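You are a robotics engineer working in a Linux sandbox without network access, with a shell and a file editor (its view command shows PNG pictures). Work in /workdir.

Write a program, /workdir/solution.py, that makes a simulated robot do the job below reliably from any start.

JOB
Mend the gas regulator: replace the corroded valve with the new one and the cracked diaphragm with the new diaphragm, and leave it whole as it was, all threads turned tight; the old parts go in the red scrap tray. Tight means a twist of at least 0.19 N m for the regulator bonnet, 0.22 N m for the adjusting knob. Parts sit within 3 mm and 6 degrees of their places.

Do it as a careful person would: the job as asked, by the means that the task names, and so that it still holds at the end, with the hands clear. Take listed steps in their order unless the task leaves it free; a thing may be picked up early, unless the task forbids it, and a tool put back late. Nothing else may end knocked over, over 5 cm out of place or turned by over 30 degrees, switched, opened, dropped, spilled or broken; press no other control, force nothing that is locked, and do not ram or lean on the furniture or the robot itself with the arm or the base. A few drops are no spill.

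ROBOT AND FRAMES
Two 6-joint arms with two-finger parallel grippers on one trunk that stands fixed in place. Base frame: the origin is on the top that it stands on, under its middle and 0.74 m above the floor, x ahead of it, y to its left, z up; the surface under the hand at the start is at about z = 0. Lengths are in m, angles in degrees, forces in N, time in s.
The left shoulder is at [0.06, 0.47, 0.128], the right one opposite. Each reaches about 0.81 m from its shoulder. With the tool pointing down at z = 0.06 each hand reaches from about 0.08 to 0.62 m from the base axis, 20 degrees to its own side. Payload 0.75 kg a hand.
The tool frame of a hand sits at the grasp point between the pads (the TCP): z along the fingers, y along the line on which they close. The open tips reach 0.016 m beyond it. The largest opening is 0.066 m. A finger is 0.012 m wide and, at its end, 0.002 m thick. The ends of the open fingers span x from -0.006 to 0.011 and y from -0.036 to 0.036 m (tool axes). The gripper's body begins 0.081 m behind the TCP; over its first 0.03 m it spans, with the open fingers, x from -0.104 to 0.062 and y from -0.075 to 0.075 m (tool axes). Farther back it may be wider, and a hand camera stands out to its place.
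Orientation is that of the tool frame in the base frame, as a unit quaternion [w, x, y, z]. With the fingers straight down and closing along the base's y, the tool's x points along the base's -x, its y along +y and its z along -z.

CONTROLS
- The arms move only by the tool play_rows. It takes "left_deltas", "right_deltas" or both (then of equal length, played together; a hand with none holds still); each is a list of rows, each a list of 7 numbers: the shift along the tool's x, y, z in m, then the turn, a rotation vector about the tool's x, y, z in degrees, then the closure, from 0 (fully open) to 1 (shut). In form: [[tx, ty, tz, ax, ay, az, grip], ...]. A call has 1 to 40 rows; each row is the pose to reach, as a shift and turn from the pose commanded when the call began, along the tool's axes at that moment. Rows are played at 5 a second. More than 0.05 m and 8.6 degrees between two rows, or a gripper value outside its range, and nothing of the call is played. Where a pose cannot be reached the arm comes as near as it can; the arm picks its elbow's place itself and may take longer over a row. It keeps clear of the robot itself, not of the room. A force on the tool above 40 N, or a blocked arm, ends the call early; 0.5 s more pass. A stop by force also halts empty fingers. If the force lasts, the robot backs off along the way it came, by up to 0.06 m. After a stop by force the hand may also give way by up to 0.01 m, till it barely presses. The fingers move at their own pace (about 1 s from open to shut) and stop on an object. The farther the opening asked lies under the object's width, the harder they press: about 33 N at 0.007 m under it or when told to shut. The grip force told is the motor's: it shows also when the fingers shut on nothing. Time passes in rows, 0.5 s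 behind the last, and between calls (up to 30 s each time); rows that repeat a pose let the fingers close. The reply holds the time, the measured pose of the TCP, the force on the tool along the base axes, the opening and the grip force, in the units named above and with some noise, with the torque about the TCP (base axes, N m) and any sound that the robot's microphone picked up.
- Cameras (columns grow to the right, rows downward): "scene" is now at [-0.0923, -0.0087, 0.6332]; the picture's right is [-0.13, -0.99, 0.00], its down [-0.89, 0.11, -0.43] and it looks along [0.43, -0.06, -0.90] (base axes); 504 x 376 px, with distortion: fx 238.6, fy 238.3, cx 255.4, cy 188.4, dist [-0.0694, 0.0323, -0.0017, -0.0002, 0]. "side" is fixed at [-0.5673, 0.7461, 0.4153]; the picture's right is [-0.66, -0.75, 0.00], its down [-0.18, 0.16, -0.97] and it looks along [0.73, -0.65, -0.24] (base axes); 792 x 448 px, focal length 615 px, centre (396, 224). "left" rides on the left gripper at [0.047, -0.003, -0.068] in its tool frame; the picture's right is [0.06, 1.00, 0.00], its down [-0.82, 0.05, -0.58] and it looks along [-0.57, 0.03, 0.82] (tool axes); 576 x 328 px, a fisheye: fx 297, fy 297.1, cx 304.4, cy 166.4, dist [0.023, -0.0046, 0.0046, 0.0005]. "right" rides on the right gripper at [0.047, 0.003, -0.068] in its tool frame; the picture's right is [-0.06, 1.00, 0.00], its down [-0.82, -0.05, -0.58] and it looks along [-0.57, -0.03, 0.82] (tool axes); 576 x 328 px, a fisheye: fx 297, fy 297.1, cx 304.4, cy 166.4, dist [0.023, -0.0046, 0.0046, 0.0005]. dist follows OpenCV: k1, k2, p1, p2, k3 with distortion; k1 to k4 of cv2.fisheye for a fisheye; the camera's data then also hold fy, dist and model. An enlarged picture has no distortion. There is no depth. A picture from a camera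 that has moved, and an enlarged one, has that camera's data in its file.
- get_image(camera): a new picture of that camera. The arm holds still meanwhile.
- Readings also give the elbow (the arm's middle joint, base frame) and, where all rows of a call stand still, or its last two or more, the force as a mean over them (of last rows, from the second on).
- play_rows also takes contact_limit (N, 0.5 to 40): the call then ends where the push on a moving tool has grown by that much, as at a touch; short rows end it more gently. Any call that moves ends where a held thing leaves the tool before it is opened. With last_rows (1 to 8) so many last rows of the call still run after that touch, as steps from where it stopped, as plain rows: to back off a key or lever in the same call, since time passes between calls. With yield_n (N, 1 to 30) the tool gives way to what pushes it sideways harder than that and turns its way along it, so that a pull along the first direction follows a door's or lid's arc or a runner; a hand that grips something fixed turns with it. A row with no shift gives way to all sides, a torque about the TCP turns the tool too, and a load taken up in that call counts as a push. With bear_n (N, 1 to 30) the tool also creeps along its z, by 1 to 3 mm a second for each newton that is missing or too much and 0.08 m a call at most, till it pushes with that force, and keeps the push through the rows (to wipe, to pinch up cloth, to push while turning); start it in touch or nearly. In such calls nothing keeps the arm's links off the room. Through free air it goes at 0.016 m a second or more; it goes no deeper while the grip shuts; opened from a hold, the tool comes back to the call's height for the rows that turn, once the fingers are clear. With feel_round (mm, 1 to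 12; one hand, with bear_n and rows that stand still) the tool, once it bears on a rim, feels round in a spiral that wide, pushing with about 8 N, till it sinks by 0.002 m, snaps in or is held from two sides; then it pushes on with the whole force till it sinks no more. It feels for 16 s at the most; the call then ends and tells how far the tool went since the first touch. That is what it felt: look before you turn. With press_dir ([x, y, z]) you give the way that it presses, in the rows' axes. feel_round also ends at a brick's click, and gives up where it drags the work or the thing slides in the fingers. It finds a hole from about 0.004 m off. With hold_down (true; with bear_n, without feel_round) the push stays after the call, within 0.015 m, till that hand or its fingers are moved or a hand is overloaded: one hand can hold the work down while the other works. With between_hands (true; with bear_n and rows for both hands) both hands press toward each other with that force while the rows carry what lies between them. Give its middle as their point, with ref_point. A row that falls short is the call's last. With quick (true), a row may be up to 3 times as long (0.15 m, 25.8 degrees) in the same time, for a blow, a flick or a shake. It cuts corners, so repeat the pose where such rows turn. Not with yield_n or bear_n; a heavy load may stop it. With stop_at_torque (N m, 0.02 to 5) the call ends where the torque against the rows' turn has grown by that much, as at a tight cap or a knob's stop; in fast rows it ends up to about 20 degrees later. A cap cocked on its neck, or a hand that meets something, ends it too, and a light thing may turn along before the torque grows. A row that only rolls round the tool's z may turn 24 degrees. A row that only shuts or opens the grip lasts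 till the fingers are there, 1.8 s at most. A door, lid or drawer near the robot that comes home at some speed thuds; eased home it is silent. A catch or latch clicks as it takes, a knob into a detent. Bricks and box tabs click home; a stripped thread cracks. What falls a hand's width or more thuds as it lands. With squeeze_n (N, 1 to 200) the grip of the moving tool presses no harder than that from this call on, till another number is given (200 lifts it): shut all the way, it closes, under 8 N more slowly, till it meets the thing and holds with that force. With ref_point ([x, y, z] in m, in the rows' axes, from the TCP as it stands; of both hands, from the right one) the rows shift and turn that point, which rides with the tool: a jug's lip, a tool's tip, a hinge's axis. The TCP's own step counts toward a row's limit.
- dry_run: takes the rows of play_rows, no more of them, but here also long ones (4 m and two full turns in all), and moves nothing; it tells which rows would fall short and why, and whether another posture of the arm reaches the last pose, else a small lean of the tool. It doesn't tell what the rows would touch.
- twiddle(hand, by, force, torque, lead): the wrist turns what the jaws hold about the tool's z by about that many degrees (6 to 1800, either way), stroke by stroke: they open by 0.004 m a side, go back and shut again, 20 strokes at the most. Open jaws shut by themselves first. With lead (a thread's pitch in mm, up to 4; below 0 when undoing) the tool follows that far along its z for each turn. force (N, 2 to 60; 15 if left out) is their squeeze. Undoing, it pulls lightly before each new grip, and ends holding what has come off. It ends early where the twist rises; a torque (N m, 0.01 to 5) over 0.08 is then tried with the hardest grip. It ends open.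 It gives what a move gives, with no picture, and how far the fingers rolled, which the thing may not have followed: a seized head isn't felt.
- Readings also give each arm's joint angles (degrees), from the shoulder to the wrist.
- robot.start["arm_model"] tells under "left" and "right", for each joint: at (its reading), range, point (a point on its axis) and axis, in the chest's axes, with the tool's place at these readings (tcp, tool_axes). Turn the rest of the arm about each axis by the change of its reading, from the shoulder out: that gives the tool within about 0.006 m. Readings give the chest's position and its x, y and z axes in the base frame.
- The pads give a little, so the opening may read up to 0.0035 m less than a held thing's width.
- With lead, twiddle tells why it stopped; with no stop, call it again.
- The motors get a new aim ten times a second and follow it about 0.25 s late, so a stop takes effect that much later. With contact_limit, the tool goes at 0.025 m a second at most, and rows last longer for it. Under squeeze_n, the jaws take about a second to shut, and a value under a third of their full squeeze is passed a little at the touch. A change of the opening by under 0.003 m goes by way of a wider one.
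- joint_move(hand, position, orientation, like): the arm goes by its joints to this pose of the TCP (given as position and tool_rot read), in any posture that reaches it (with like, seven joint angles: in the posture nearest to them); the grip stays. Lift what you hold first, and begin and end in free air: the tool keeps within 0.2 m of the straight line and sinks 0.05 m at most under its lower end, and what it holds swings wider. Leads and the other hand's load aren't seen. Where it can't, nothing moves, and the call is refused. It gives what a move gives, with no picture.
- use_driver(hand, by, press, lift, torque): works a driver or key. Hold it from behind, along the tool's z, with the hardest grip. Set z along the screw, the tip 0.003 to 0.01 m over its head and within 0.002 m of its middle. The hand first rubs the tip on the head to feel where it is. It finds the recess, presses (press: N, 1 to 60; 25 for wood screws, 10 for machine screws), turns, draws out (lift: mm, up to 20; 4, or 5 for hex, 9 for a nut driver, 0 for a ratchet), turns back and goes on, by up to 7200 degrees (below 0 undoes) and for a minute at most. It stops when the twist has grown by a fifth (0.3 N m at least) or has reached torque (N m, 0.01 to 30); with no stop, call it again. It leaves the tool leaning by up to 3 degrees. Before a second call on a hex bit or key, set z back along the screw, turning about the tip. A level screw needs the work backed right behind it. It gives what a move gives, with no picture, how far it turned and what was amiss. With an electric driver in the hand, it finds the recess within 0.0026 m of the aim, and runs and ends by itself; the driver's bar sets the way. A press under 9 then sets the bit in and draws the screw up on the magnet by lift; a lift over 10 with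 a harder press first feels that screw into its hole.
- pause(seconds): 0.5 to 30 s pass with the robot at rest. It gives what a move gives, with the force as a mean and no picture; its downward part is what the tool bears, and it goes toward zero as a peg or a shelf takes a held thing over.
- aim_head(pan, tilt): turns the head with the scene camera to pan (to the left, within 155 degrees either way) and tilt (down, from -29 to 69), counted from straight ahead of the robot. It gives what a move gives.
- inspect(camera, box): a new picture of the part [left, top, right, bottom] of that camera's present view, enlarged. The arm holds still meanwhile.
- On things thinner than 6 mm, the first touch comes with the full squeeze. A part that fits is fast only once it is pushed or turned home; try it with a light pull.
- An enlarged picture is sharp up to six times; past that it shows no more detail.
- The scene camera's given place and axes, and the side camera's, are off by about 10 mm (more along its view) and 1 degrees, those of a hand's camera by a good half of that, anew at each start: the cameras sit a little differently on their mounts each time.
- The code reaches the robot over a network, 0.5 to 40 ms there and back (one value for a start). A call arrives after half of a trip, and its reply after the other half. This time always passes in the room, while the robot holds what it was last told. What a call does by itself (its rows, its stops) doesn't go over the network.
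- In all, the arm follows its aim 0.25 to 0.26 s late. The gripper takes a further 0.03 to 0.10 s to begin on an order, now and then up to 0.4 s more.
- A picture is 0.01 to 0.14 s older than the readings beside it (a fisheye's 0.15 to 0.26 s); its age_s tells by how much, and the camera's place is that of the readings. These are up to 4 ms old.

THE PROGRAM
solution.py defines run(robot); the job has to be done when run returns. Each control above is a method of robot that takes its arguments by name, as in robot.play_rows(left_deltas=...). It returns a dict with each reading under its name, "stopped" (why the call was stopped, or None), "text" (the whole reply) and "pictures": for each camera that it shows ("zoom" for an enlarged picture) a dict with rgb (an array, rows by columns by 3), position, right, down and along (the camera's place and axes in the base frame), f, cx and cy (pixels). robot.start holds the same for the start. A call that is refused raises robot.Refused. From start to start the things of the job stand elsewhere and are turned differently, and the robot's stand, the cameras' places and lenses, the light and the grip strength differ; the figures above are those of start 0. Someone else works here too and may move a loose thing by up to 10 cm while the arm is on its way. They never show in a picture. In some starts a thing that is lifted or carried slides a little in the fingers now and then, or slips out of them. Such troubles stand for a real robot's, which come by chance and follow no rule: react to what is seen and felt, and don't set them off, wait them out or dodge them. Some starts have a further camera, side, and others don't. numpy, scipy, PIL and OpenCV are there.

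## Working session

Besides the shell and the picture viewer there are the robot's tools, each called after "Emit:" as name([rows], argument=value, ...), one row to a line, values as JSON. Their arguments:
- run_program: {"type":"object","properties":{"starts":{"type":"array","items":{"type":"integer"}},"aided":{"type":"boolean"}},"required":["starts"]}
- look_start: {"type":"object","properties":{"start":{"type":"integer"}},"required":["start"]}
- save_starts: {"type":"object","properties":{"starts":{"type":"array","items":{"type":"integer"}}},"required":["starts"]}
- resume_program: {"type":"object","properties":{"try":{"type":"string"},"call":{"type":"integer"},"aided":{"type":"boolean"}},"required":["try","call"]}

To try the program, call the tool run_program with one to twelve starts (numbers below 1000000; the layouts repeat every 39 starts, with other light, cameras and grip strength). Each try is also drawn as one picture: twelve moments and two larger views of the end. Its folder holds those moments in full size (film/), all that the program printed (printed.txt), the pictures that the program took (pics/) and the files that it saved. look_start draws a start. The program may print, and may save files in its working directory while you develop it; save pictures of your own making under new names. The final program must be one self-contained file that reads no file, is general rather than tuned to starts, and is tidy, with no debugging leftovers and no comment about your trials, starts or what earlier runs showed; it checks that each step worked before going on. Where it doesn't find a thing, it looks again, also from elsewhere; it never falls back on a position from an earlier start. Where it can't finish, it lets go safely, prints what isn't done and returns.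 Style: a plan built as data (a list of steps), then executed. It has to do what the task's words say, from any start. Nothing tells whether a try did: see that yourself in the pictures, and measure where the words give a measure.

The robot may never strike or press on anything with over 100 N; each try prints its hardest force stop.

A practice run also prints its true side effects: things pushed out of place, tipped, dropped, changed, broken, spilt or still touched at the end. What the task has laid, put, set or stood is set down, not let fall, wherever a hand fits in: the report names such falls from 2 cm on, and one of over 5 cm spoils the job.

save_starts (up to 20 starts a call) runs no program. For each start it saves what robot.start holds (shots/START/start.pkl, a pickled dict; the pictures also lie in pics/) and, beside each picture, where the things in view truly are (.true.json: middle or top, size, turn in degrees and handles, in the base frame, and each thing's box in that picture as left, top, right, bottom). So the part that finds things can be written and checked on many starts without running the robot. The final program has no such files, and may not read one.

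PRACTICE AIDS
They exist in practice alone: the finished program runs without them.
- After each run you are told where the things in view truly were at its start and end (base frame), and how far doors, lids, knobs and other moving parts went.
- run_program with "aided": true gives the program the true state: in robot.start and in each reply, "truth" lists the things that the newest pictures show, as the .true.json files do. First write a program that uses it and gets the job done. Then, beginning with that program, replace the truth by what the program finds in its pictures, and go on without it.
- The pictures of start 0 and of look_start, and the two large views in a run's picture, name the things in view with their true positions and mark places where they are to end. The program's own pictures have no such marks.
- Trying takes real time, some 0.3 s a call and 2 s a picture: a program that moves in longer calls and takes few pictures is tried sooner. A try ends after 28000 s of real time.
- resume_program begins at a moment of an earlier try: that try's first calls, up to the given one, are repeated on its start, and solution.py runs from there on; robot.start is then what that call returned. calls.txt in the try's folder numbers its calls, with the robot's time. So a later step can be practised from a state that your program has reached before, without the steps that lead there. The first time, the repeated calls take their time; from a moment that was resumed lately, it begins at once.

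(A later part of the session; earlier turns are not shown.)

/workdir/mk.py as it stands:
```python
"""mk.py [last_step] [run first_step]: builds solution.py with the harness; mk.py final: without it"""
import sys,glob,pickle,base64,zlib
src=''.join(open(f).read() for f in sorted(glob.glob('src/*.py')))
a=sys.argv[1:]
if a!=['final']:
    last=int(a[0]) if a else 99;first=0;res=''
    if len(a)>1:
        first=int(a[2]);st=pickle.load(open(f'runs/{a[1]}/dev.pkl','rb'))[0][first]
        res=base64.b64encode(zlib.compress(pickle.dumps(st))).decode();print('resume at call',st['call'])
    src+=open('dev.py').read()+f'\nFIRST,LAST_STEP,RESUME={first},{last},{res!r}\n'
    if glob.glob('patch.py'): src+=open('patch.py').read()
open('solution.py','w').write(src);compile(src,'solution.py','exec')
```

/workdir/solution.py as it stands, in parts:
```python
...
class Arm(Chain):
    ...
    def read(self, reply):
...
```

```bash
cd /workdir && cat src/e_calibration.py src/i_planner.py
```

```text
# ---------------------------------------------------------------- self-calibration

TABLE = (0.0, 0.48), (-0.45, 0.45)


def top_view(picture, cell, area=TABLE, height=0.0):
    """The picture redrawn on a level grid (rows along x, columns along y), the grid, and where it is well seen."""
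    grid = np.stack(np.meshgrid(*(np.arange(*span, cell) for span in area), [height], indexing="ij"), -1)[:, :, 0]
    pixels = picture.project(grid).astype(np.float32)
    steep = unit(picture.camera.origin - grid)[..., 2] > 0.5
    seen = steep & np.all((pixels > 2) & (pixels < picture.size - 3), -1)
    return cv2.remap(picture.rgb, pixels[..., 0], pixels[..., 1], cv2.INTER_CUBIC), grid, seen


def grain_marks(picture):
    """Marks in the table's grain: their places, their rays in the camera's frame and their descriptions."""
    rgb, grid, seen = top_view(picture, 1 * MM)
    red, green, blue = np.moveaxis(cv2.GaussianBlur(rgb, (0, 0), 2).astype(np.float32) + 1, -1, 0)
    wood = seen & (red > 45) & (red > 1.08 * green) & (red < 2 * green) & (blue > 0.55 * green)
    grey = cv2.cvtColor(rgb, cv2.COLOR_RGB2GRAY).astype(np.float32) + 4
    grain = np.clip(128 + 500 * np.log(cv2.GaussianBlur(grey, (0, 0), 0.8) / cv2.GaussianBlur(grey, (0, 0), 10)), 0, 255)
    grain, mask = grain.astype(np.uint8), cv2.erode(wood.astype(np.uint8), np.ones((13, 13)))
    sift = cv2.SIFT_create(contrastThreshold=0.02, edgeThreshold=14)
    marks = {mark.pt: mark for mark in sift.detect(grain, mask) if mark.size > 2.2}
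    marks = sorted(marks.values(), key=lambda mark: -mark.response)[:1200]
    if len(marks) < 20:
        return None
    for mark in marks:
        mark.angle = 0
    marks, descriptions = sift.compute(grain, marks)
    places = grid[0, 0] + np.array([(mark.pt[1] - 0.25, mark.pt[0] - 0.25, 0) for mark in marks]) * MM
    return places[:, :2].astype(np.float32), unit(picture.camera.into(places)), np.sqrt(descriptions / descriptions.sum(1)[:, None])


def shared_marks(first, second):
    """The rays, in both cameras, of the marks that two pictures share."""
    likeness = np.where(cdist(first[0], second[0]) < 0.09, first[2] @ second[2].T, 0)
    partner = likeness.argmax(1)
    runner_up, best = np.partition(likeness, -2, 1)[:, -2:].T
    chosen = np.flatnonzero((1 - best < 0.7 * (1 - runner_up)) & (best > 0.85))
    if len(chosen) >= 12:
        agree = cv2.findHomography(first[0][chosen] / MM, second[0][partner[chosen]] / MM, cv2.RANSAC, 1.5)[1]
        chosen = chosen[agree.ravel() > 0]
    if len(chosen) < 12:
        return None
    chosen = chosen[::1 + len(chosen) // 80]
    return first[1][chosen], second[1][partner[chosen]]


def find_fingertips(pictures, arm):
    """The point between the open fingertips in the camera's frame, or None. Blending the pictures blurs all else."""
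    blend = np.mean([picture.rgb for picture in pictures], 0).astype(np.float32)
    picture = Picture({**pictures[0].zoom, "rgb": blend}, arm.nominal_mount)
    tips, sight = TIP * UP, unit(TIP * UP - arm.nominal_mount.origin)
    guesses = [Guess(Pose(depth * sight), tips + depth * sight, (5, 5, 5, 1, 1, 1)) for depth in np.arange(-16, 16.1, 1) * MM]
    fits = search(Fingers(OPENING), guesses, picture, 0.02, level=False, keep=10)
    return picture.camera.into(fits[0].pose.out(tips)) if fits and fits[0].score > 0.6 else None


def calibrate(arms, views, fingertips):
    """Finds the arms' errors and the scene camera's, so that all views agree on the grain of the table.

    A view is a picture with its arm and joint readings, or with None twice for the scene camera.
    Returns the scene camera's correction and how many marks fit in each view."""
    marks = [grain_marks(picture) for picture, _, _ in views]
    pairs = [(i, j, shared_marks(marks[i], marks[j])) for i, j in combinations(range(len(views)), 2)
             if marks[i] and marks[j] and (views[i][1] or views[j][1])]
    pairs = [pair for pair in pairs if pair[2]]
    if not pairs:
        raise Failed("the cameras do not recognise the table")
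    owners = np.concatenate([np.tile([i, j], (len(rays[0]), 1)) for i, j, rays in pairs])
    rays = np.concatenate([np.stack(rays, 1) for _, _, rays in pairs])
    spread = np.r_[ERROR_SPREAD, ERROR_SPREAD, [15 * MM] * 3, [1.5] * 3]

    def misses(x):
        errors = x * spread
        for arm, own in zip(arms, errors[:26].reshape(2, 13)):
            arm.set_errors(own)
        scene = Pose(errors[26:29], turn(errors[29:]))
        cameras = [arm.tool_at(q).carry(arm.mount) if arm else picture.camera.carry(scene) for picture, arm, q in views]
        origins, axes = np.array([c.origin for c in cameras])[owners], np.array([c.axes for c in cameras])[owners]
        sights = np.einsum("nkij,nkj->nki", axes, rays)
        lengths = -origins[..., 2] / sights[..., 2]
        places = origins + sights * lengths[..., None]
        apart = (places[:, 0] - places[:, 1])[:, :2] / (0.0017 * lengths.mean(1, keepdims=True))
        tips = [(arm.mount.out(seen) - TIP * UP) / (0.03 * MM) for arm, seen in fingertips]
        return np.concatenate([apart.ravel(), *tips, 2 * x]), scene

    x, count = np.zeros(len(spread)), 2 * len(rays)
    for tolerance in (60, 15, 4, 1.5, 1):
        weights = np.ones(len(misses(x)[0]))
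        weights[:count] = 1 / np.hypot(1, np.linalg.norm(misses(x)[0][:count].reshape(-1, 2), axis=1) / tolerance).repeat(2) ** 2
        x = least_squares(lambda x: weights * misses(x)[0], x, method="lm", max_nfev=4 * len(x)).x
    left, scene = misses(x)
    fitting = np.linalg.norm(left[:count].reshape(-1, 2), axis=1) < 2
    return scene, np.bincount(owners[fitting].ravel(), minlength=len(views))


# ---------------------------------------------------------------- choosing grips and ways

FINGER_PLAY = 0.012
HAND_BODY = np.vstack([lattice(*(np.linspace(a, b, 2 + (b - a) // 25) for a, b in zip(*block))) * MM for block in
                       (((-35, -75, -105), (35, 75, -73)), ((35, -20, -92), (62, 20, -70)), ((-117, -25, -139), (-35, 25, -92)))])
FINGER_HEIGHTS = np.array([0, 5, 11, 18, 26, 36, 48, 62]) * MM
DETOUR_COST = 7.0
CLEAR_OF_BONNET = 0.175     # height of fingertips that have lifted the bonnet off, or stand well over it


@dataclass
class Load:
    """A part in a hand: its pose in the tool's frame and the opening at which it is held."""
    arm: Arm
    part: Part
    pose: Pose
    width: float

    @property
    def seen(self):
        return self.arm.tool.carry(self.pose)

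    @property
    def slant(self):
        return angle(self.pose.axis, -UP)

    def setting(self, place, yaw, tilt):
        """The pose of the tool that sets the part on a place, with a tilt left to it."""
        righting = turn_of(swing(pointing(0) @ self.pose.axis, UP))
        axes = turn([0, 0, yaw]) @ turn(righting * max(1 - tilt / max(self.slant, 1e-6), 0)) @ pointing(0)
        held = Pose([0, 0, 0], axes).carry(self.pose)
        return Pose(place - at(held.out(self.part.shape.middle), held.out(self.part.shape.rims)[:, 2].min()), axes)


class Planner:
    def __init__(self, bench, arms):
        self.bench, self.arms = bench, arms
        self.shunned = []

    def nearest(self, point):
        return min(self.arms, key=lambda arm: norm(arm.shoulder - point))

    def room(self, arm, joints, width, load=None):
        """For each posture, how much farther than they must the arm and its load keep from everything."""
        fingers = Fingers(width)
        tips = np.array([fingers.corner(face, flank, up, side) for up in FINGER_HEIGHTS for side in (1, -1)
                         for face in (fingers.FRONT, fingers.BACK) for flank in (fingers.INSIDE, fingers.OUTSIDE)])
        carried = load.pose.out(load.part.shape.rims) if load else np.zeros((0, 3))
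        hull = np.vstack([tips, HAND_BODY, carried, np.outer([-0.13, -0.165], UP)])
        needs = np.r_[1.2 * MM + 0.08 * (TIP - tips[:, 2]), [0.008] * len(HAND_BODY), [0.0] * len(carried), [0.05] * 8]
        points = np.array([np.vstack([arm.tool_at(q).out(hull), np.linspace(*arm.links(q)[3][2:4], 6)]) for q in joints])
        return (self.bench.distance(points) - needs).min(1)

    def route(self, arm, goal, load):
        """The lowest clear way to a posture: up, across and down."""
        def way(corners, step):
            return [q for first, last in zip(corners, corners[1:]) if first is not last for q in arm.arc(first, last, step)]

        start = arm.q
        for height in np.arange(min(arm.tool.origin[2], arm.tool_at(goal).origin[2]), 0.4, 0.015):
            corners = [start, arm.raised(start, height), arm.raised(goal, height), goal]
            joints = [start] + way(corners, 0.012)
            room = self.room(arm, joints, arm.width, load)
            gone = np.r_[0, np.cumsum(np.linalg.norm(np.diff([arm.tool_at(q).origin for q in joints], axis=0), axis=1))]
            if np.all(room > np.minimum(0.012, np.minimum(room[0] + 0.1 * gone, room[-1] + 0.1 * (gone[-1] - gone))) - 2 * MM):
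                return way(corners, 0.02 if load else 0.03)
        self.shunned.append(arm.tool_at(goal))
        raise Mishap(f"the {arm.hand} arm has no clear way")

    def best(self, arm, choices, width):
        """The cheapest of choices (cost, pose of the tool, height that it must be able to rise, ...) that is clear."""
        found = []
        for choice in choices:
            cost, pose, rise = choice[:3]
            low, high = arm.solve(pose), arm.solve(pose.shifted(rise * UP))
            if low is not None and high is not None and np.abs(high - low).max() < 1:
                cost += (arm.strain(low) + arm.strain(high)) / 2 + 0.15 * abs(high[5] - arm.q[5])
                cost += sum(2.0 for bad in self.shunned
                            if norm(bad.origin - pose.origin) < 0.1 and norm(turn_of(bad.axes @ pose.axes.T)) < 40)
                found.append((cost, low, high, choice))
        best = math.inf, None
        for cost, low, high, choice in sorted(found, key=lambda item: item[0]):
            if cost > best[0]:
                break
            room = self.room(arm, [low], width)[0]
            if room > 0 and choice[2] > 0:
                room = self.room(arm, np.linspace(low, high, 2 + int(choice[2] / 0.018)), width).min()
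            if room > 0:
                best = min(best, (cost + 1.5 * max(1 - room / 0.01, 0), choice), key=lambda item: item[0])
        return best

    def viewpoint(self, spot, distance):
        """An arm and a pose of its tool from which its camera has a clear sight of a spot."""
        def choices(arm):
            for yaw in range(0, 360, 30):
                for lean in (-20, 0, 20):
                    axes = pointing(yaw, lean)
                    tool = Pose(spot - axes @ arm.mount.out(distance * UP), axes)
                    sight = np.linspace(spot, tool.out(arm.mount.origin), 20)[3:]
                    yield abs(lean) / 20 + 5 * (self.bench.gap(sight).min() < 0.008), tool, 0.0

        (cost, choice), arm = min(((self.best(arm, choices(arm), OPENING), arm) for arm in self.arms), key=lambda item: item[0][0])
        if choice is None:
            raise Mishap(f"no camera gets near {np.round(spot, 2)}")
        return arm, choice[1]

    def grasp(self, part, goal):
        """An arm, the pose in which it pinches a part so as to bring it on best, the height of a look before, and the width."""
        upright = swing(UP, part.pose.axis) if part.pose.tilt > 5 else np.eye(3)
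        top = part.pose.out(part.shape.rims)[:, 2].max()
        over = self.bench.top_under(part, part.centre) - part.floor(part.pose)

        def choices(arm, groups, point, width, depth):
            for group in groups:
                onward = None
                for axes in group:
                    if axes[2, 2] < -0.57 and abs(axes[2, 1]) < 0.52:
                        pose = Pose(point - axes @ (PAD - depth * UP), axes)
                        load = Load(arm, part, pose.relate(Pose(part.pose.origin, upright)), width)
                        if onward is None and goal == "table":
                            onward = float(arm is not self.nearest(point))
                        elif onward is None:
                            onward = min(self.set_down(load, goal)[0], DETOUR_COST + 2)
                        yield load.slant / 10 + 4 * abs(axes[2, 1]) + onward, pose, max(top - point[2], over) + 0.012

        for groups, point, width, depth in pinches(part, upright):
            (_, choice), arm = min(((self.best(arm, choices(arm, groups, point, width, depth), width + FINGER_PLAY), arm)
                                    for arm in self.arms), key=lambda item: item[0][0])
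            if choice:
                return arm, choice[1], choice[2], width
        return None

    def set_down(self, load, goal, then="seat"):
        """The cost of setting a load down, and the tool's pose, the height of a look before, the place, yaw and tilt."""
        arm, part = load.arm, load.part
        if goal == "seat" and load.slant > 32:
            return math.inf, None
        places = self.bench.places(part, goal)
        if goal == "table":
            taker = self.nearest((self.bench.tray if then == "tray" else self.bench.regulator).pose.origin)
            places = [(cost + stretch(taker, place) + stretch(arm, place), place) for cost, place in places]
        places = sorted(places, key=lambda item: item[0])
        places = places[:4] + places[4:120:10] if goal != "seat" else places
        rises = [max(self.bench.top_under(part, place) + 0.008 - place[2], 0 if goal == "seat" else 0.032) for _, place in places]
        tipping = math.degrees(math.atan2(part.shape.foot, part.shape.height / 2))
        tilts = [0] if goal == "seat" else [*np.arange(0, tipping - 7, 7), *part.rests, 180]
        for tilt in tilts:
            choices = []
            for (cost, place), rise in zip(places, rises):
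                for yaw in range(0, 360, 15 if goal == "seat" else 30):
                    pose = load.setting(place, yaw, tilt)
                    if pose.axis[2] < -0.6:
                        askew = angle(at(pose.carry(load.pose).axis, 0), at(arm.shoulder - place, 0)) / 45 if tilt >= 90 else 0
                        choices.append((cost + askew, pose, rise, place, yaw, tilt))
            cost, choice = self.best(arm, choices, load.width + FINGER_PLAY)
            if choice:
                return cost, choice[1:]
        return math.inf, None

    def stroke(self, height, width):
        """An arm, a pose of its tool round the regulator's axis, and the longest clear clockwise turn from there."""
        point = self.bench.regulator.pose.out(height * UP)
        arm, strokes = self.nearest(point), []
        for lean in (0, 10, -10, 20, -20, 30, -30):
            run = []
            for yaw in heading(point - arm.shoulder) + np.arange(165, -166, -5):
                pose = Pose(point - pointing(yaw, lean) @ (TIP * UP), pointing(yaw, lean))
                low, high = arm.solve(pose), arm.solve(pose.shifted((CLEAR_OF_BONNET - height) * UP))
                if (low is None or high is None or max(arm.strain(low), arm.strain(high)) > 2.3
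                        or abs(low[5]) > math.radians(163) or self.room(arm, [low], width)[0] < 0):
                    run = []
                    continue
                run.append(pose)
                strokes.append((len(run) * (1 - abs(lean) / 60), run[0], 5.0 * (len(run) - 1)))
        _, pose, span = max(strokes, key=lambda stroke: stroke[0], default=(0, None, 0))
        if span < 25:
            raise Failed("no hand can turn the bonnet")
        return arm, pose, span


def pinches(part, upright):
    """Ways to pinch a part, across it or else end to end: the tool's axes in groups that hold it alike, point, width, depth."""
    yaws = heading(part.pose.axis) + np.arange(0, 360, 15)
    slants = range(-30, 31, 10) if part.pose.tilt < 30 else range(-175, 180, 5)
    yield [[upright @ pointing(yaw, slant) for yaw in yaws] for slant in slants], *part.pinch
    if abs(part.pose.tilt - 90) < 12 and part.shape.height + FINGER_PLAY < OPENING:
        endwise = [pointing(yaw, lean) for yaw in yaws[6::12] for lean in range(-45, 46, 15)]
        yield [endwise], part.centre + (part.shape.foot - 3 * MM) * UP, part.shape.height, 0.0


def spun(tool, degrees):
    """A pose of a tool turned round the upright line through its fingertips."""
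    return tool.turned(turn([0, 0, degrees]), tool.out(TIP * UP))


def stretch(arm, place):
    """How awkward a place on the table is for an arm."""
    distance = norm((place - arm.shoulder)[:2])
    return max(distance - 0.52, 0.29 - distance, 0) / 0.03
```

```bash
cd /workdir && python3 - <<'E'
import ast,re,collections
s=open('solution.py').read();t=ast.parse(s)
names=collections.Counter(re.findall(r'[A-Za-z_][A-Za-z_0-9]*',s))
d=set()
for n in ast.walk(t):
    if isinstance(n,(ast.FunctionDef,ast.ClassDef)): d.add(n.name)
    if isinstance(n,ast.Name) and isinstance(n.ctx,ast.Store): d.add(n.id)
    if isinstance(n,ast.Attribute) and isinstance(n.ctx,ast.Store): d.add(n.attr)
    if isinstance(n,ast.alias): d.add(n.asname or n.name)
    if isinstance(n,ast.arg): d.add(n.arg)
print('used once:',[x for x in d if names[x]<2])
print('open/truth:',re.findall(r'.*\b(?:open\(|truth|pickle|imwrite).*',s))
print('longest',max(map(len,s.splitlines())))
E
cp solution.py final_v1.py
```

```text
used once: ['__lt__']
open/truth: []
longest 137
```

Emit:
run_program(starts=[20,21,22,23,24,25,26,27,28,29], aided=false)

```text
start 20: the program ran to its end; ended at 1038 s after 734 calls; force stops 0; side effects: none; picture: runs/028_start20/film.png
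truly, at the start (base frame, m): regulator body middle [0.364, -0.024, 0.036], turned -115.0 degrees; new valve middle [0.314, 0.191, 0.02], turned -44.0 degrees; new diaphragm middle [0.221, 0.183, 0.019], turned 30.0 degrees; regulator bonnet middle [0.357, -0.021, 0.093], turned -115.0 degrees; adjusting knob middle [0.357, -0.021, 0.133], turned -115.0 degrees; scrap tray top [0.351, -0.274, 0.004], turned -76.0 degrees; red scrap tray middle [0.351, -0.274, 0.014], turned -76.0 degrees; service board middle [0.312, 0.256, 0.005], turned -88.0 degrees; regulator leaflet middle [0.592, -0.023, 0.133], turned -92.0 degrees
truly, at the end (base frame, m): regulator body middle [0.364, -0.024, 0.036], turned -115.0 degrees; new valve middle [0.357, -0.021, 0.069], turned -54.0 degrees; new diaphragm middle [0.357, -0.021, 0.076], turned 25.0 degrees; regulator bonnet middle [0.357, -0.021, 0.093], turned 49.0 degrees; adjusting knob middle [0.357, -0.021, 0.133], turned 49.0 degrees; corroded valve middle [0.333, -0.301, 0.015], turned -149.0 degrees; cracked diaphragm middle [0.365, -0.238, 0.014], turned -144.0 degrees; scrap tray top [0.351, -0.274, 0.004], turned -76.0 degrees; red towel middle [0.327, 0.57, 0.02], its own corners [[0.288, 0.565, 0.001], [0.249, 0.5, 0.022], [0.276, 0.526, 0.032], [0.357, 0.693, 0.001]], 25% lying open; red scrap tray middle [0.351, -0.274, 0.014], turned -76.0 degrees; service board middle [0.312, 0.256, 0.005], turned -88.0 degrees; blue t-shirt middle [0.585, 0.624, 0.044], its own corners (two of the hem, then the upper outer ends) [[0.576, 0.718, 0.005], [0.604, 0.613, 0.002], [0.456, 0.704, 0.012], [0.645, 0.693, 0.001]], the middle of its top edge [0.554, 0.513, 0.004], 12% lying open

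start 21: the program ran to its end; ended at 1049 s after 760 calls; force stops 0; side effects: none; picture: runs/028_start21/film.png
truly, at the start (base frame, m): regulator body middle [0.183, -0.051, 0.036], turned -104.0 degrees; new valve middle [0.356, 0.005, 0.011], turned 171.0 degrees; new diaphragm middle [0.268, 0.239, 0.019], turned -140.0 degrees; regulator bonnet middle [0.176, -0.049, 0.093], turned -104.0 degrees; adjusting knob middle [0.176, -0.049, 0.133], turned -104.0 degrees; scrap tray top [0.354, -0.283, 0.004], turned -68.0 degrees; service board middle [0.31, 0.223, 0.005], turned -94.0 degrees; red scrap tray middle [0.354, -0.283, 0.014], turned -68.0 degrees; regulator leaflet middle [0.584, -0.049, 0.133], turned -85.0 degrees
truly, at the end (base frame, m): regulator body middle [0.183, -0.051, 0.036], turned -105.0 degrees; new valve middle [0.176, -0.049, 0.069], turned 155.0 degrees; new diaphragm middle [0.176, -0.049, 0.076], turned -177.0 degrees; regulator bonnet middle [0.176, -0.049, 0.093], turned 43.0 degrees; adjusting knob middle [0.176, -0.049, 0.133], turned 43.0 degrees; corroded valve middle [0.366, -0.313, 0.015], turned -165.0 degrees; cracked diaphragm middle [0.338, -0.245, 0.014], turned -161.0 degrees; scrap tray top [0.354, -0.283, 0.004], turned -68.0 degrees; red towel middle [0.327, 0.57, 0.02], its own corners [[0.288, 0.565, 0.001], [0.249, 0.5, 0.022], [0.276, 0.526, 0.032], [0.357, 0.693, 0.001]], 25% lying open; red scrap tray middle [0.354, -0.283, 0.014], turned -68.0 degrees; service board middle [0.31, 0.223, 0.005], turned -94.0 degrees; blue t-shirt middle [0.585, 0.624, 0.044], its own corners (two of the hem, then the upper outer ends) [[0.576, 0.718, 0.005], [0.604, 0.613, 0.002], [0.456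, 0.704, 0.012], [0.645, 0.693, 0.001]], the middle of its top edge [0.554, 0.513, 0.004], 12% lying open

start 22: the program ran to its end; ended at 1005 s after 722 calls; force stops 0; side effects: none; picture: runs/028_start22/film.png
truly, at the start (base frame, m): regulator body middle [0.204, -0.044, 0.036], turned -76.0 degrees; new valve middle [0.118, 0.162, 0.011], turned 75.0 degrees; new diaphragm middle [0.198, 0.267, 0.019], turned 12.0 degrees; regulator bonnet middle [0.196, -0.045, 0.093], turned -76.0 degrees; adjusting knob middle [0.196, -0.045, 0.133], turned -76.0 degrees; scrap tray top [0.342, -0.27, 0.004], turned -88.0 degrees; red scrap tray middle [0.342, -0.27, 0.014], turned -88.0 degrees; service board middle [0.27, 0.231, 0.005], turned -84.0 degrees; regulator leaflet middle [0.529, -0.101, 0.133], turned -91.0 degrees
truly, at the end (base frame, m): regulator body middle [0.204, -0.044, 0.036], turned -76.0 degrees; new valve middle [0.197, -0.046, 0.069], turned 82.0 degrees; new diaphragm middle [0.196, -0.045, 0.076], turned -124.0 degrees; regulator bonnet middle [0.197, -0.045, 0.093], turned 79.0 degrees; adjusting knob middle [0.197, -0.045, 0.133], turned 79.0 degrees; corroded valve middle [0.367, -0.292, 0.015], turned -110.0 degrees; cracked diaphragm middle [0.319, -0.24, 0.014], turned -103.0 degrees; scrap tray top [0.342, -0.27, 0.004], turned -88.0 degrees; red towel middle [0.277, 0.57, 0.02], its own corners [[0.239, 0.565, 0.001], [0.199, 0.5, 0.022], [0.226, 0.526, 0.032], [0.307, 0.692, 0.001]], 25% lying open; red scrap tray middle [0.342, -0.27, 0.014], turned -88.0 degrees; service board middle [0.27, 0.231, 0.005], turned -84.0 degrees; blue t-shirt middle [0.536, 0.623, 0.044], its own corners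 (two of the hem, then the upper outer ends) [[0.526, 0.718, 0.005], [0.554, 0.613, 0.002], [0.406, 0.703, 0.012], [0.595, 0.693, 0.001]], the middle of its top edge [0.504, 0.513, 0.004], 12% lying open; bent rod middle [0.225, 0.732, 0.022], turned -88.0 degrees; regulator leaflet middle [0.529, -0.101, 0.133], turned -91.0 degrees

start 23: the program ran to its end; ended at 1048 s after 747 calls; force stops 0; side effects: none; picture: runs/028_start23/film.png
truly, at the start (base frame, m): regulator body middle [0.341, -0.021, 0.036], turned -73.0 degrees; new valve middle [0.307, 0.115, 0.011], turned 91.0 degrees; new diaphragm middle [0.09, 0.207, 0.01], turned 100.0 degrees; regulator bonnet middle [0.334, -0.023, 0.093], turned -73.0 degrees; adjusting knob middle [0.334, -0.023, 0.133], turned -73.0 degrees; scrap tray top [0.349, -0.284, 0.004], turned -124.0 degrees; red scrap tray middle [0.349, -0.284, 0.014], turned -124.0 degrees; service board middle [0.375, 0.243, 0.005], turned -92.0 degrees; regulator leaflet middle [0.641, -0.071, 0.133], turned -92.0 degrees
truly, at the end (base frame, m): regulator body middle [0.341, -0.021, 0.036], turned -73.0 degrees; new valve middle [0.333, -0.023, 0.069], turned 88.0 degrees; new diaphragm middle [0.334, -0.023, 0.076], turned 52.0 degrees; regulator bonnet middle [0.333, -0.023, 0.093], turned 110.0 degrees; adjusting knob middle [0.333, -0.023, 0.133], turned 110.0 degrees; corroded valve middle [0.311, -0.298, 0.015], turned -90.0 degrees; cracked diaphragm middle [0.354, -0.238, 0.014], turned -81.0 degrees; scrap tray top [0.349, -0.284, 0.004], turned -124.0 degrees; red scrap tray middle [0.349, -0.284, 0.014], turned -124.0 degrees; red towel middle [0.377, 0.57, 0.02], its own corners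 [[0.338, 0.565, 0.001], [0.299, 0.5, 0.022], [0.326, 0.526, 0.032], [0.407, 0.693, 0.001]], 25% lying open; service board middle [0.375, 0.243, 0.005], turned -92.0 degrees; bent rod middle [0.324, 0.732, 0.022], turned -88.0 degrees; clamp strap middle [0.203, 0.739, 0.016], turned 2.0 degrees; blue t-shirt middle [0.635, 0.624, 0.044], its own corners (two of the hem, then the upper outer ends) [[0.626, 0.718, 0.005], [0.654, 0.613, 0.002], [0.506, 0.704, 0.012], [0.695, 0.693, 0.001]], the middle of its top edge [0.604, 0.513, 0.004], 12% lying open

start 24: the program ran to its end; ended at 1286 s after 632 calls; force stops 0; side effects: none; picture: runs/028_start24/film.png
truly, at the start (base frame, m): regulator body middle [0.184, -0.089, 0.036], turned -108.0 degrees; new valve middle [0.316, -0.004, 0.011], turned -61.0 degrees; new diaphragm middle [0.296, 0.069, 0.01], turned -68.0 degrees; regulator bonnet middle [0.177, -0.086, 0.093], turned -108.0 degrees; adjusting knob middle [0.177, -0.086, 0.133], turned -108.0 degrees; scrap tray top [0.306, -0.304, 0.004], turned -97.0 degrees; red towel middle [0.277, 0.52, 0.02], its own corners [[0.239, 0.515, 0.001], [0.199, 0.45, 0.022], [0.226, 0.476, 0.032], [0.307, 0.642, 0.001]], 25% lying open; blue t-shirt middle [0.536, 0.573, 0.044], its own corners (two of the hem, then the upper outer ends) [[0.526, 0.668, 0.005], [0.554, 0.563, 0.002], [0.406, 0.653, 0.012], [0.595, 0.643, 0.001]], the middle of its top edge [0.504, 0.463, 0.004], 12% lying open; bent rod middle [0.225, 0.682, 0.022], turned -88.0 degrees; red scrap tray middle [0.306, -0.304, 0.014], turned -97.0 degrees; service board middle [0.221, 0.241, 0.005], turned -92.0 degrees; bent rod middle [0.225, 0.764, 0.022], turned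 -92.0 degrees; regulator leaflet middle [0.526, -0.107, 0.133], turned -85.0 degrees; rod board middle [0.151, 0.764, 0.01], turned -90.0 degrees
truly, at the end (base frame, m): regulator body middle [0.184, -0.089, 0.036], turned -108.0 degrees; new valve middle [0.177, -0.086, 0.069], turned -54.0 degrees; new diaphragm middle [0.177, -0.086, 0.076], turned -88.0 degrees; slip ring middle [0.177, -0.086, 0.075], turned -97.0 degrees; pressure spring middle [0.176, -0.087, 0.088], turned -91.0 degrees; spring button middle [0.103, 0.055, 0.008], turned 115.0 degrees; regulator bonnet middle [0.314, -0.125, 0.035], turned 15.0 degrees; adjusting knob middle [0.314, -0.125, 0.075], turned 15.0 degrees; corroded valve middle [0.279, -0.333, 0.015], turned -139.0 degrees; cracked diaphragm middle [0.311, -0.262, 0.014], turned -135.0 degrees; scrap tray top [0.306, -0.304, 0.004], turned -97.0 degrees; red towel middle [0.277, 0.52, 0.02], its own corners [[0.239, 0.515, 0.001], [0.199, 0.45, 0.022], [0.226, 0.476, 0.032], [0.307, 0.642, 0.001]], 25% lying open; red scrap tray middle [0.306, -0.304, 0.014], turned -97.0 degrees; service board middle [0.221, 0.241, 0.005], turned -92.0 degrees; blue t-shirt middle [0.536, 0.573, 0.044], its own corners (two of the hem, then the upper outer ends) [[0.526, 0.668, 0.005], [0.554, 0.563, 0.002], [0.406, 0.653, 0.012], [0.595, 0.643, 0.001]], the middle of its top edge [0.504, 0.463, 0.004], 12% lying open; bent rod middle [0.225, 0.682, 0.022], turned -88.0 degrees
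the button is not where it was; trying again
the button is not where it was; trying again
the button is not where it was; trying again
the button is not where it was; trying again
the button is not where it was; trying again
the button is not where it was; trying again
the button is not where it was; trying again
the button is not where it was; trying again
the button is not where it was; trying again
the button is not where it was; trying again
the button is not where it was; trying again
the button is not where it was; trying again
the button is not where it was; trying again
the button is not where it was; trying again
the button is not where it was; trying again
the button is not where it was; trying again
Stopped: the button cannot be brought to the seat. Not done: put the button back, put the bonnet back, tighten the bonnet, tighten the knob, see that the cracked diaphragm is in the tray, see that the corroded valve is in the tray, take the hands away.

start 25: the program ran to its end; ended at 1096 s after 782 calls; force stops 0; side effects: none; picture: runs/028_start25/film.png
truly, at the start (base frame, m): regulator body middle [0.34, -0.017, 0.036], turned -110.0 degrees; new valve middle [0.212, 0.296, 0.007], turned -77.0 degrees; new diaphragm middle [0.134, 0.225, 0.01], turned 20.0 degrees; regulator bonnet middle [0.333, -0.014, 0.093], turned -110.0 degrees; adjusting knob middle [0.333, -0.014, 0.133], turned -110.0 degrees; scrap tray top [0.406, -0.244, 0.004], turned -68.0 degrees; red scrap tray middle [0.406, -0.244, 0.014], turned -68.0 degrees; service board middle [0.37, 0.263, 0.005], turned -78.0 degrees; regulator leaflet middle [0.638, -0.005, 0.133], turned -90.0 degrees
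truly, at the end (base frame, m): regulator body middle [0.34, -0.017, 0.036], turned -110.0 degrees; new valve middle [0.333, -0.014, 0.069], turned -78.0 degrees; new diaphragm middle [0.333, -0.015, 0.076], turned 130.0 degrees; regulator bonnet middle [0.333, -0.014, 0.093], turned 59.0 degrees; adjusting knob middle [0.333, -0.014, 0.133], turned 59.0 degrees; corroded valve middle [0.416, -0.277, 0.015], turned -128.0 degrees; cracked diaphragm middle [0.39, -0.207, 0.014], turned -133.0 degrees; scrap tray top [0.406, -0.244, 0.004], turned -68.0 degrees; red towel middle [0.377, 0.57, 0.02], its own corners [[0.338, 0.565, 0.001], [0.299, 0.5, 0.022], [0.326, 0.526, 0.032], [0.407, 0.693, 0.001]], 25% lying open; service board middle [0.37, 0.263, 0.005], turned -78.0 degrees; red scrap tray middle [0.406, -0.244, 0.014], turned -68.0 degrees; bent rod middle [0.324, 0.732, 0.022], turned -88.0 degrees; clamp strap middle [0.203, 0.739, 0.016], turned 2.0 degrees; blue t-shirt middle [0.635, 0.624, 0.044], its own corners (two of the hem, then the upper outer ends) [[0.626, 0.718, 0.005], [0.654, 0.613, 0.002], [0.506, 0.704, 0.012], [0.695, 0.693, 0.001]], the middle of its top edge [0.604, 0.513, 0.004], 12% lying open; wing nut middle [0.126, 0.739, 0.019], turned -50.0 degrees
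the spring does not go into its seat; trying again

start 26: the program ran to its end; ended at 975 s after 681 calls; force stops 0; side effects: none; picture: runs/028_start26/film.png
truly, at the start (base frame, m): regulator body middle [0.28, -0.057, 0.036], turned -122.0 degrees; new valve middle [0.115, 0.114, 0.011], turned -103.0 degrees; new diaphragm middle [0.195, 0.137, 0.019], turned 149.0 degrees; regulator bonnet middle [0.274, -0.053, 0.093], turned -122.0 degrees; adjusting knob middle [0.274, -0.053, 0.133], turned -122.0 degrees; scrap tray top [0.312, -0.351, 0.004], turned -125.0 degrees; service board middle [0.323, 0.188, 0.005], turned -90.0 degrees; regulator leaflet middle [0.592, -0.056, 0.133], turned -89.0 degrees; red scrap tray middle [0.312, -0.351, 0.014], turned -125.0 degrees
truly, at the end (base frame, m): regulator body middle [0.28, -0.057, 0.036], turned -122.0 degrees; new valve middle [0.274, -0.053, 0.069], turned -94.0 degrees; new diaphragm middle [0.274, -0.053, 0.076], turned 144.0 degrees; regulator bonnet middle [0.274, -0.053, 0.093], turned 42.0 degrees; adjusting knob middle [0.274, -0.053, 0.133], turned 42.0 degrees; corroded valve middle [0.32, -0.384, 0.015], turned -156.0 degrees; cracked diaphragm middle [0.311, -0.314, 0.014], turned -161.0 degrees; scrap tray top [0.312, -0.351, 0.004], turned -125.0 degrees; red scrap tray middle [0.312, -0.351, 0.014], turned -125.0 degrees; red towel middle [0.327, 0.52, 0.02], its own corners [[0.288, 0.515, 0.001], [0.249, 0.45, 0.022], [0.276, 0.476, 0.032], [0.357, 0.643, 0.001]], 25% lying open; service board middle [0.323, 0.188, 0.005], turned -90.0 degrees; bent rod middle [0.274, 0.682, 0.022], turned -88.0 degrees; blue t-shirt middle [0.585, 0.574, 0.044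], its own corners (two of the hem, then the upper outer ends) [[0.576, 0.668, 0.005], [0.604, 0.563, 0.002], [0.456, 0.654, 0.012], [0.645, 0.643, 0.001]], the middle of its top edge [0.554, 0.463, 0.004], 12% lying open; clamp strap middle [0.153, 0.689, 0.016], turned 2.0 degrees; rod board middle [0.201, 0.764, 0.01], turned -90.0 degrees

start 27: the program ran to its end; ended at 1042 s after 739 calls; force stops 0; side effects: none; picture: runs/028_start27/film.png
truly, at the start (base frame, m): regulator body middle [0.207, -0.02, 0.036], turned -105.0 degrees; new valve middle [0.13, 0.309, 0.02], turned -1.0 degrees; new diaphragm middle [0.115, 0.189, 0.015], turned -33.0 degrees; regulator bonnet middle [0.199, -0.018, 0.093], turned -105.0 degrees; adjusting knob middle [0.199, -0.018, 0.133], turned -105.0 degrees; scrap tray top [0.318, -0.231, 0.004], turned -80.0 degrees; red scrap tray middle [0.318, -0.231, 0.014], turned -80.0 degrees; regulator leaflet middle [0.526, 0.058, 0.133], turned -91.0 degrees; service board middle [0.254, 0.253, 0.005], turned -87.0 degrees
truly, at the end (base frame, m): regulator body middle [0.207, -0.02, 0.036], turned -105.0 degrees; new valve middle [0.2, -0.019, 0.069], turned -92.0 degrees; new diaphragm middle [0.199, -0.018, 0.076], turned -5.0 degrees; regulator bonnet middle [0.2, -0.018, 0.093], turned 41.0 degrees; adjusting knob middle [0.2, -0.018, 0.133], turned 41.0 degrees; corroded valve middle [0.345, -0.25, 0.015], turned -137.0 degrees; cracked diaphragm middle [0.289, -0.207, 0.014], turned -121.0 degrees; scrap tray top [0.318, -0.231, 0.004], turned -80.0 degrees; red towel middle [0.277, 0.57, 0.02], its own corners [[0.239, 0.565, 0.001], [0.199, 0.5, 0.022], [0.226, 0.526, 0.032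], [0.307, 0.692, 0.001]], 25% lying open; service board middle [0.254, 0.253, 0.005], turned -87.0 degrees; red scrap tray middle [0.318, -0.231, 0.014], turned -80.0 degrees; blue t-shirt middle [0.536, 0.623, 0.044], its own corners (two of the hem, then the upper outer ends) [[0.526, 0.718, 0.005], [0.554, 0.613, 0.002], [0.406, 0.703, 0.012], [0.595, 0.693, 0.001]], the middle of its top edge [0.504, 0.513, 0.004], 12% lying open; bent rod middle [0.225, 0.732, 0.022], turned -88.0 degrees; regulator leaflet middle [0.526, 0.058, 0.133], turned -91.0 degrees
the spring does not go into its seat; trying again
the right arm stopped: stopped in row 2 (right hand): the held thing left the tool; the commanded pose is now the measured one; trying again

start 28: the program ran to its end; ended at 1054 s after 733 calls; force stops 0; side effects: none; picture: runs/028_start28/film.png
truly, at the start (base frame, m): regulator body middle [0.259, -0.033, 0.036], turned -46.0 degrees; new valve middle [0.059, 0.124, 0.011], turned 157.0 degrees; new diaphragm middle [0.262, 0.226, 0.019], turned -162.0 degrees; regulator bonnet middle [0.254, -0.038, 0.093], turned -46.0 degrees; adjusting knob middle [0.254, -0.038, 0.133], turned -46.0 degrees; scrap tray top [0.279, -0.279, 0.004], turned -99.0 degrees; regulator leaflet middle [0.546, 0.039, 0.133], turned -90.0 degrees; red scrap tray middle [0.279, -0.279, 0.014], turned -99.0 degrees; service board middle [0.271, 0.233, 0.005], turned -85.0 degrees
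truly, at the end (base frame, m): regulator body middle [0.259, -0.033, 0.036], turned -46.0 degrees; new valve middle [0.254, -0.038, 0.069], turned 180.0 degrees; new diaphragm middle [0.253, -0.039, 0.076], turned -43.0 degrees; regulator bonnet middle [0.254, -0.038, 0.093], turned 134.0 degrees; adjusting knob middle [0.254, -0.038, 0.133], turned 134.0 degrees; corroded valve middle [0.301, -0.304, 0.015], turned -64.0 degrees; cracked diaphragm middle [0.262, -0.245, 0.014], turned -62.0 degrees; scrap tray top [0.279, -0.279, 0.004], turned -99.0 degrees; red towel middle [0.277, 0.57, 0.02], its own corners [[0.239, 0.565, 0.001], [0.199, 0.5, 0.022], [0.226, 0.526, 0.032], [0.307, 0.692, 0.001]], 25% lying open; red scrap tray middle [0.279, -0.279, 0.014], turned -99.0 degrees; service board middle [0.271, 0.233, 0.005], turned -85.0 degrees; blue t-shirt middle [0.536, 0.623, 0.044], its own corners (two of the hem, then the upper outer ends) [[0.526, 0.718, 0.005], [0.554, 0.613, 0.002], [0.406, 0.703, 0.012], [0.595, 0.693, 0.001]], the middle of its top edge [0.504, 0.513, 0.004], 12% lying open

start 29: the program ran to its end; ended at 1107 s after 785 calls; force stops 0; side effects: none; picture: runs/028_start29/film.png
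truly, at the start (base frame, m): regulator body middle [0.337, 0.008, 0.036], turned -87.0 degrees; new valve middle [0.269, 0.179, 0.02], turned 174.0 degrees; new diaphragm middle [0.148, 0.227, 0.01], turned 105.0 degrees; regulator bonnet middle [0.33, 0.007, 0.093], turned -87.0 degrees; adjusting knob middle [0.33, 0.007, 0.133], turned -87.0 degrees; scrap tray top [0.412, -0.227, 0.004], turned -97.0 degrees; red scrap tray middle [0.412, -0.227, 0.014], turned -97.0 degrees; service board middle [0.379, 0.286, 0.005], turned -86.0 degrees; regulator leaflet middle [0.635, -0.036, 0.133], turned -91.0 degrees
truly, at the end (base frame, m): regulator body middle [0.337, 0.008, 0.036], turned -87.0 degrees; new valve middle [0.33, 0.007, 0.069], turned -75.0 degrees; new diaphragm middle [0.33, 0.007, 0.076], turned -169.0 degrees; regulator bonnet middle [0.33, 0.007, 0.093], turned 120.0 degrees; adjusting knob middle [0.33, 0.007, 0.133], turned 120.0 degrees; corroded valve middle [0.435, -0.251, 0.015], turned -110.0 degrees; cracked diaphragm middle [0.396, -0.194, 0.014], turned -114.0 degrees; scrap tray top [0.413, -0.227, 0.004], turned -97.0 degrees; red towel middle [0.377, 0.57, 0.02], its own corners [[0.339, 0.565, 0.001], [0.299, 0.5, 0.022], [0.326, 0.526, 0.032], [0.407, 0.692, 0.001]], 25% lying open; service board middle [0.379, 0.286, 0.005], turned -86.0 degrees; red scrap tray middle [0.413, -0.227, 0.014], turned -97.0 degrees; bent rod middle [0.325, 0.732, 0.022], turned -88.0 degrees; blue t-shirt middle [0.636, 0.623, 0.044], its own corners (two of the hem, then the upper outer ends) [[0.626, 0.718, 0.005], [0.654, 0.613, 0.002], [0.506, 0.703, 0.012], [0.695, 0.693, 0.001]], the middle of its top edge [0.604, 0.513, 0.004], 12%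 lying open; clamp strap middle [0.203, 0.739, 0.016], turned 2.0 degrees
```

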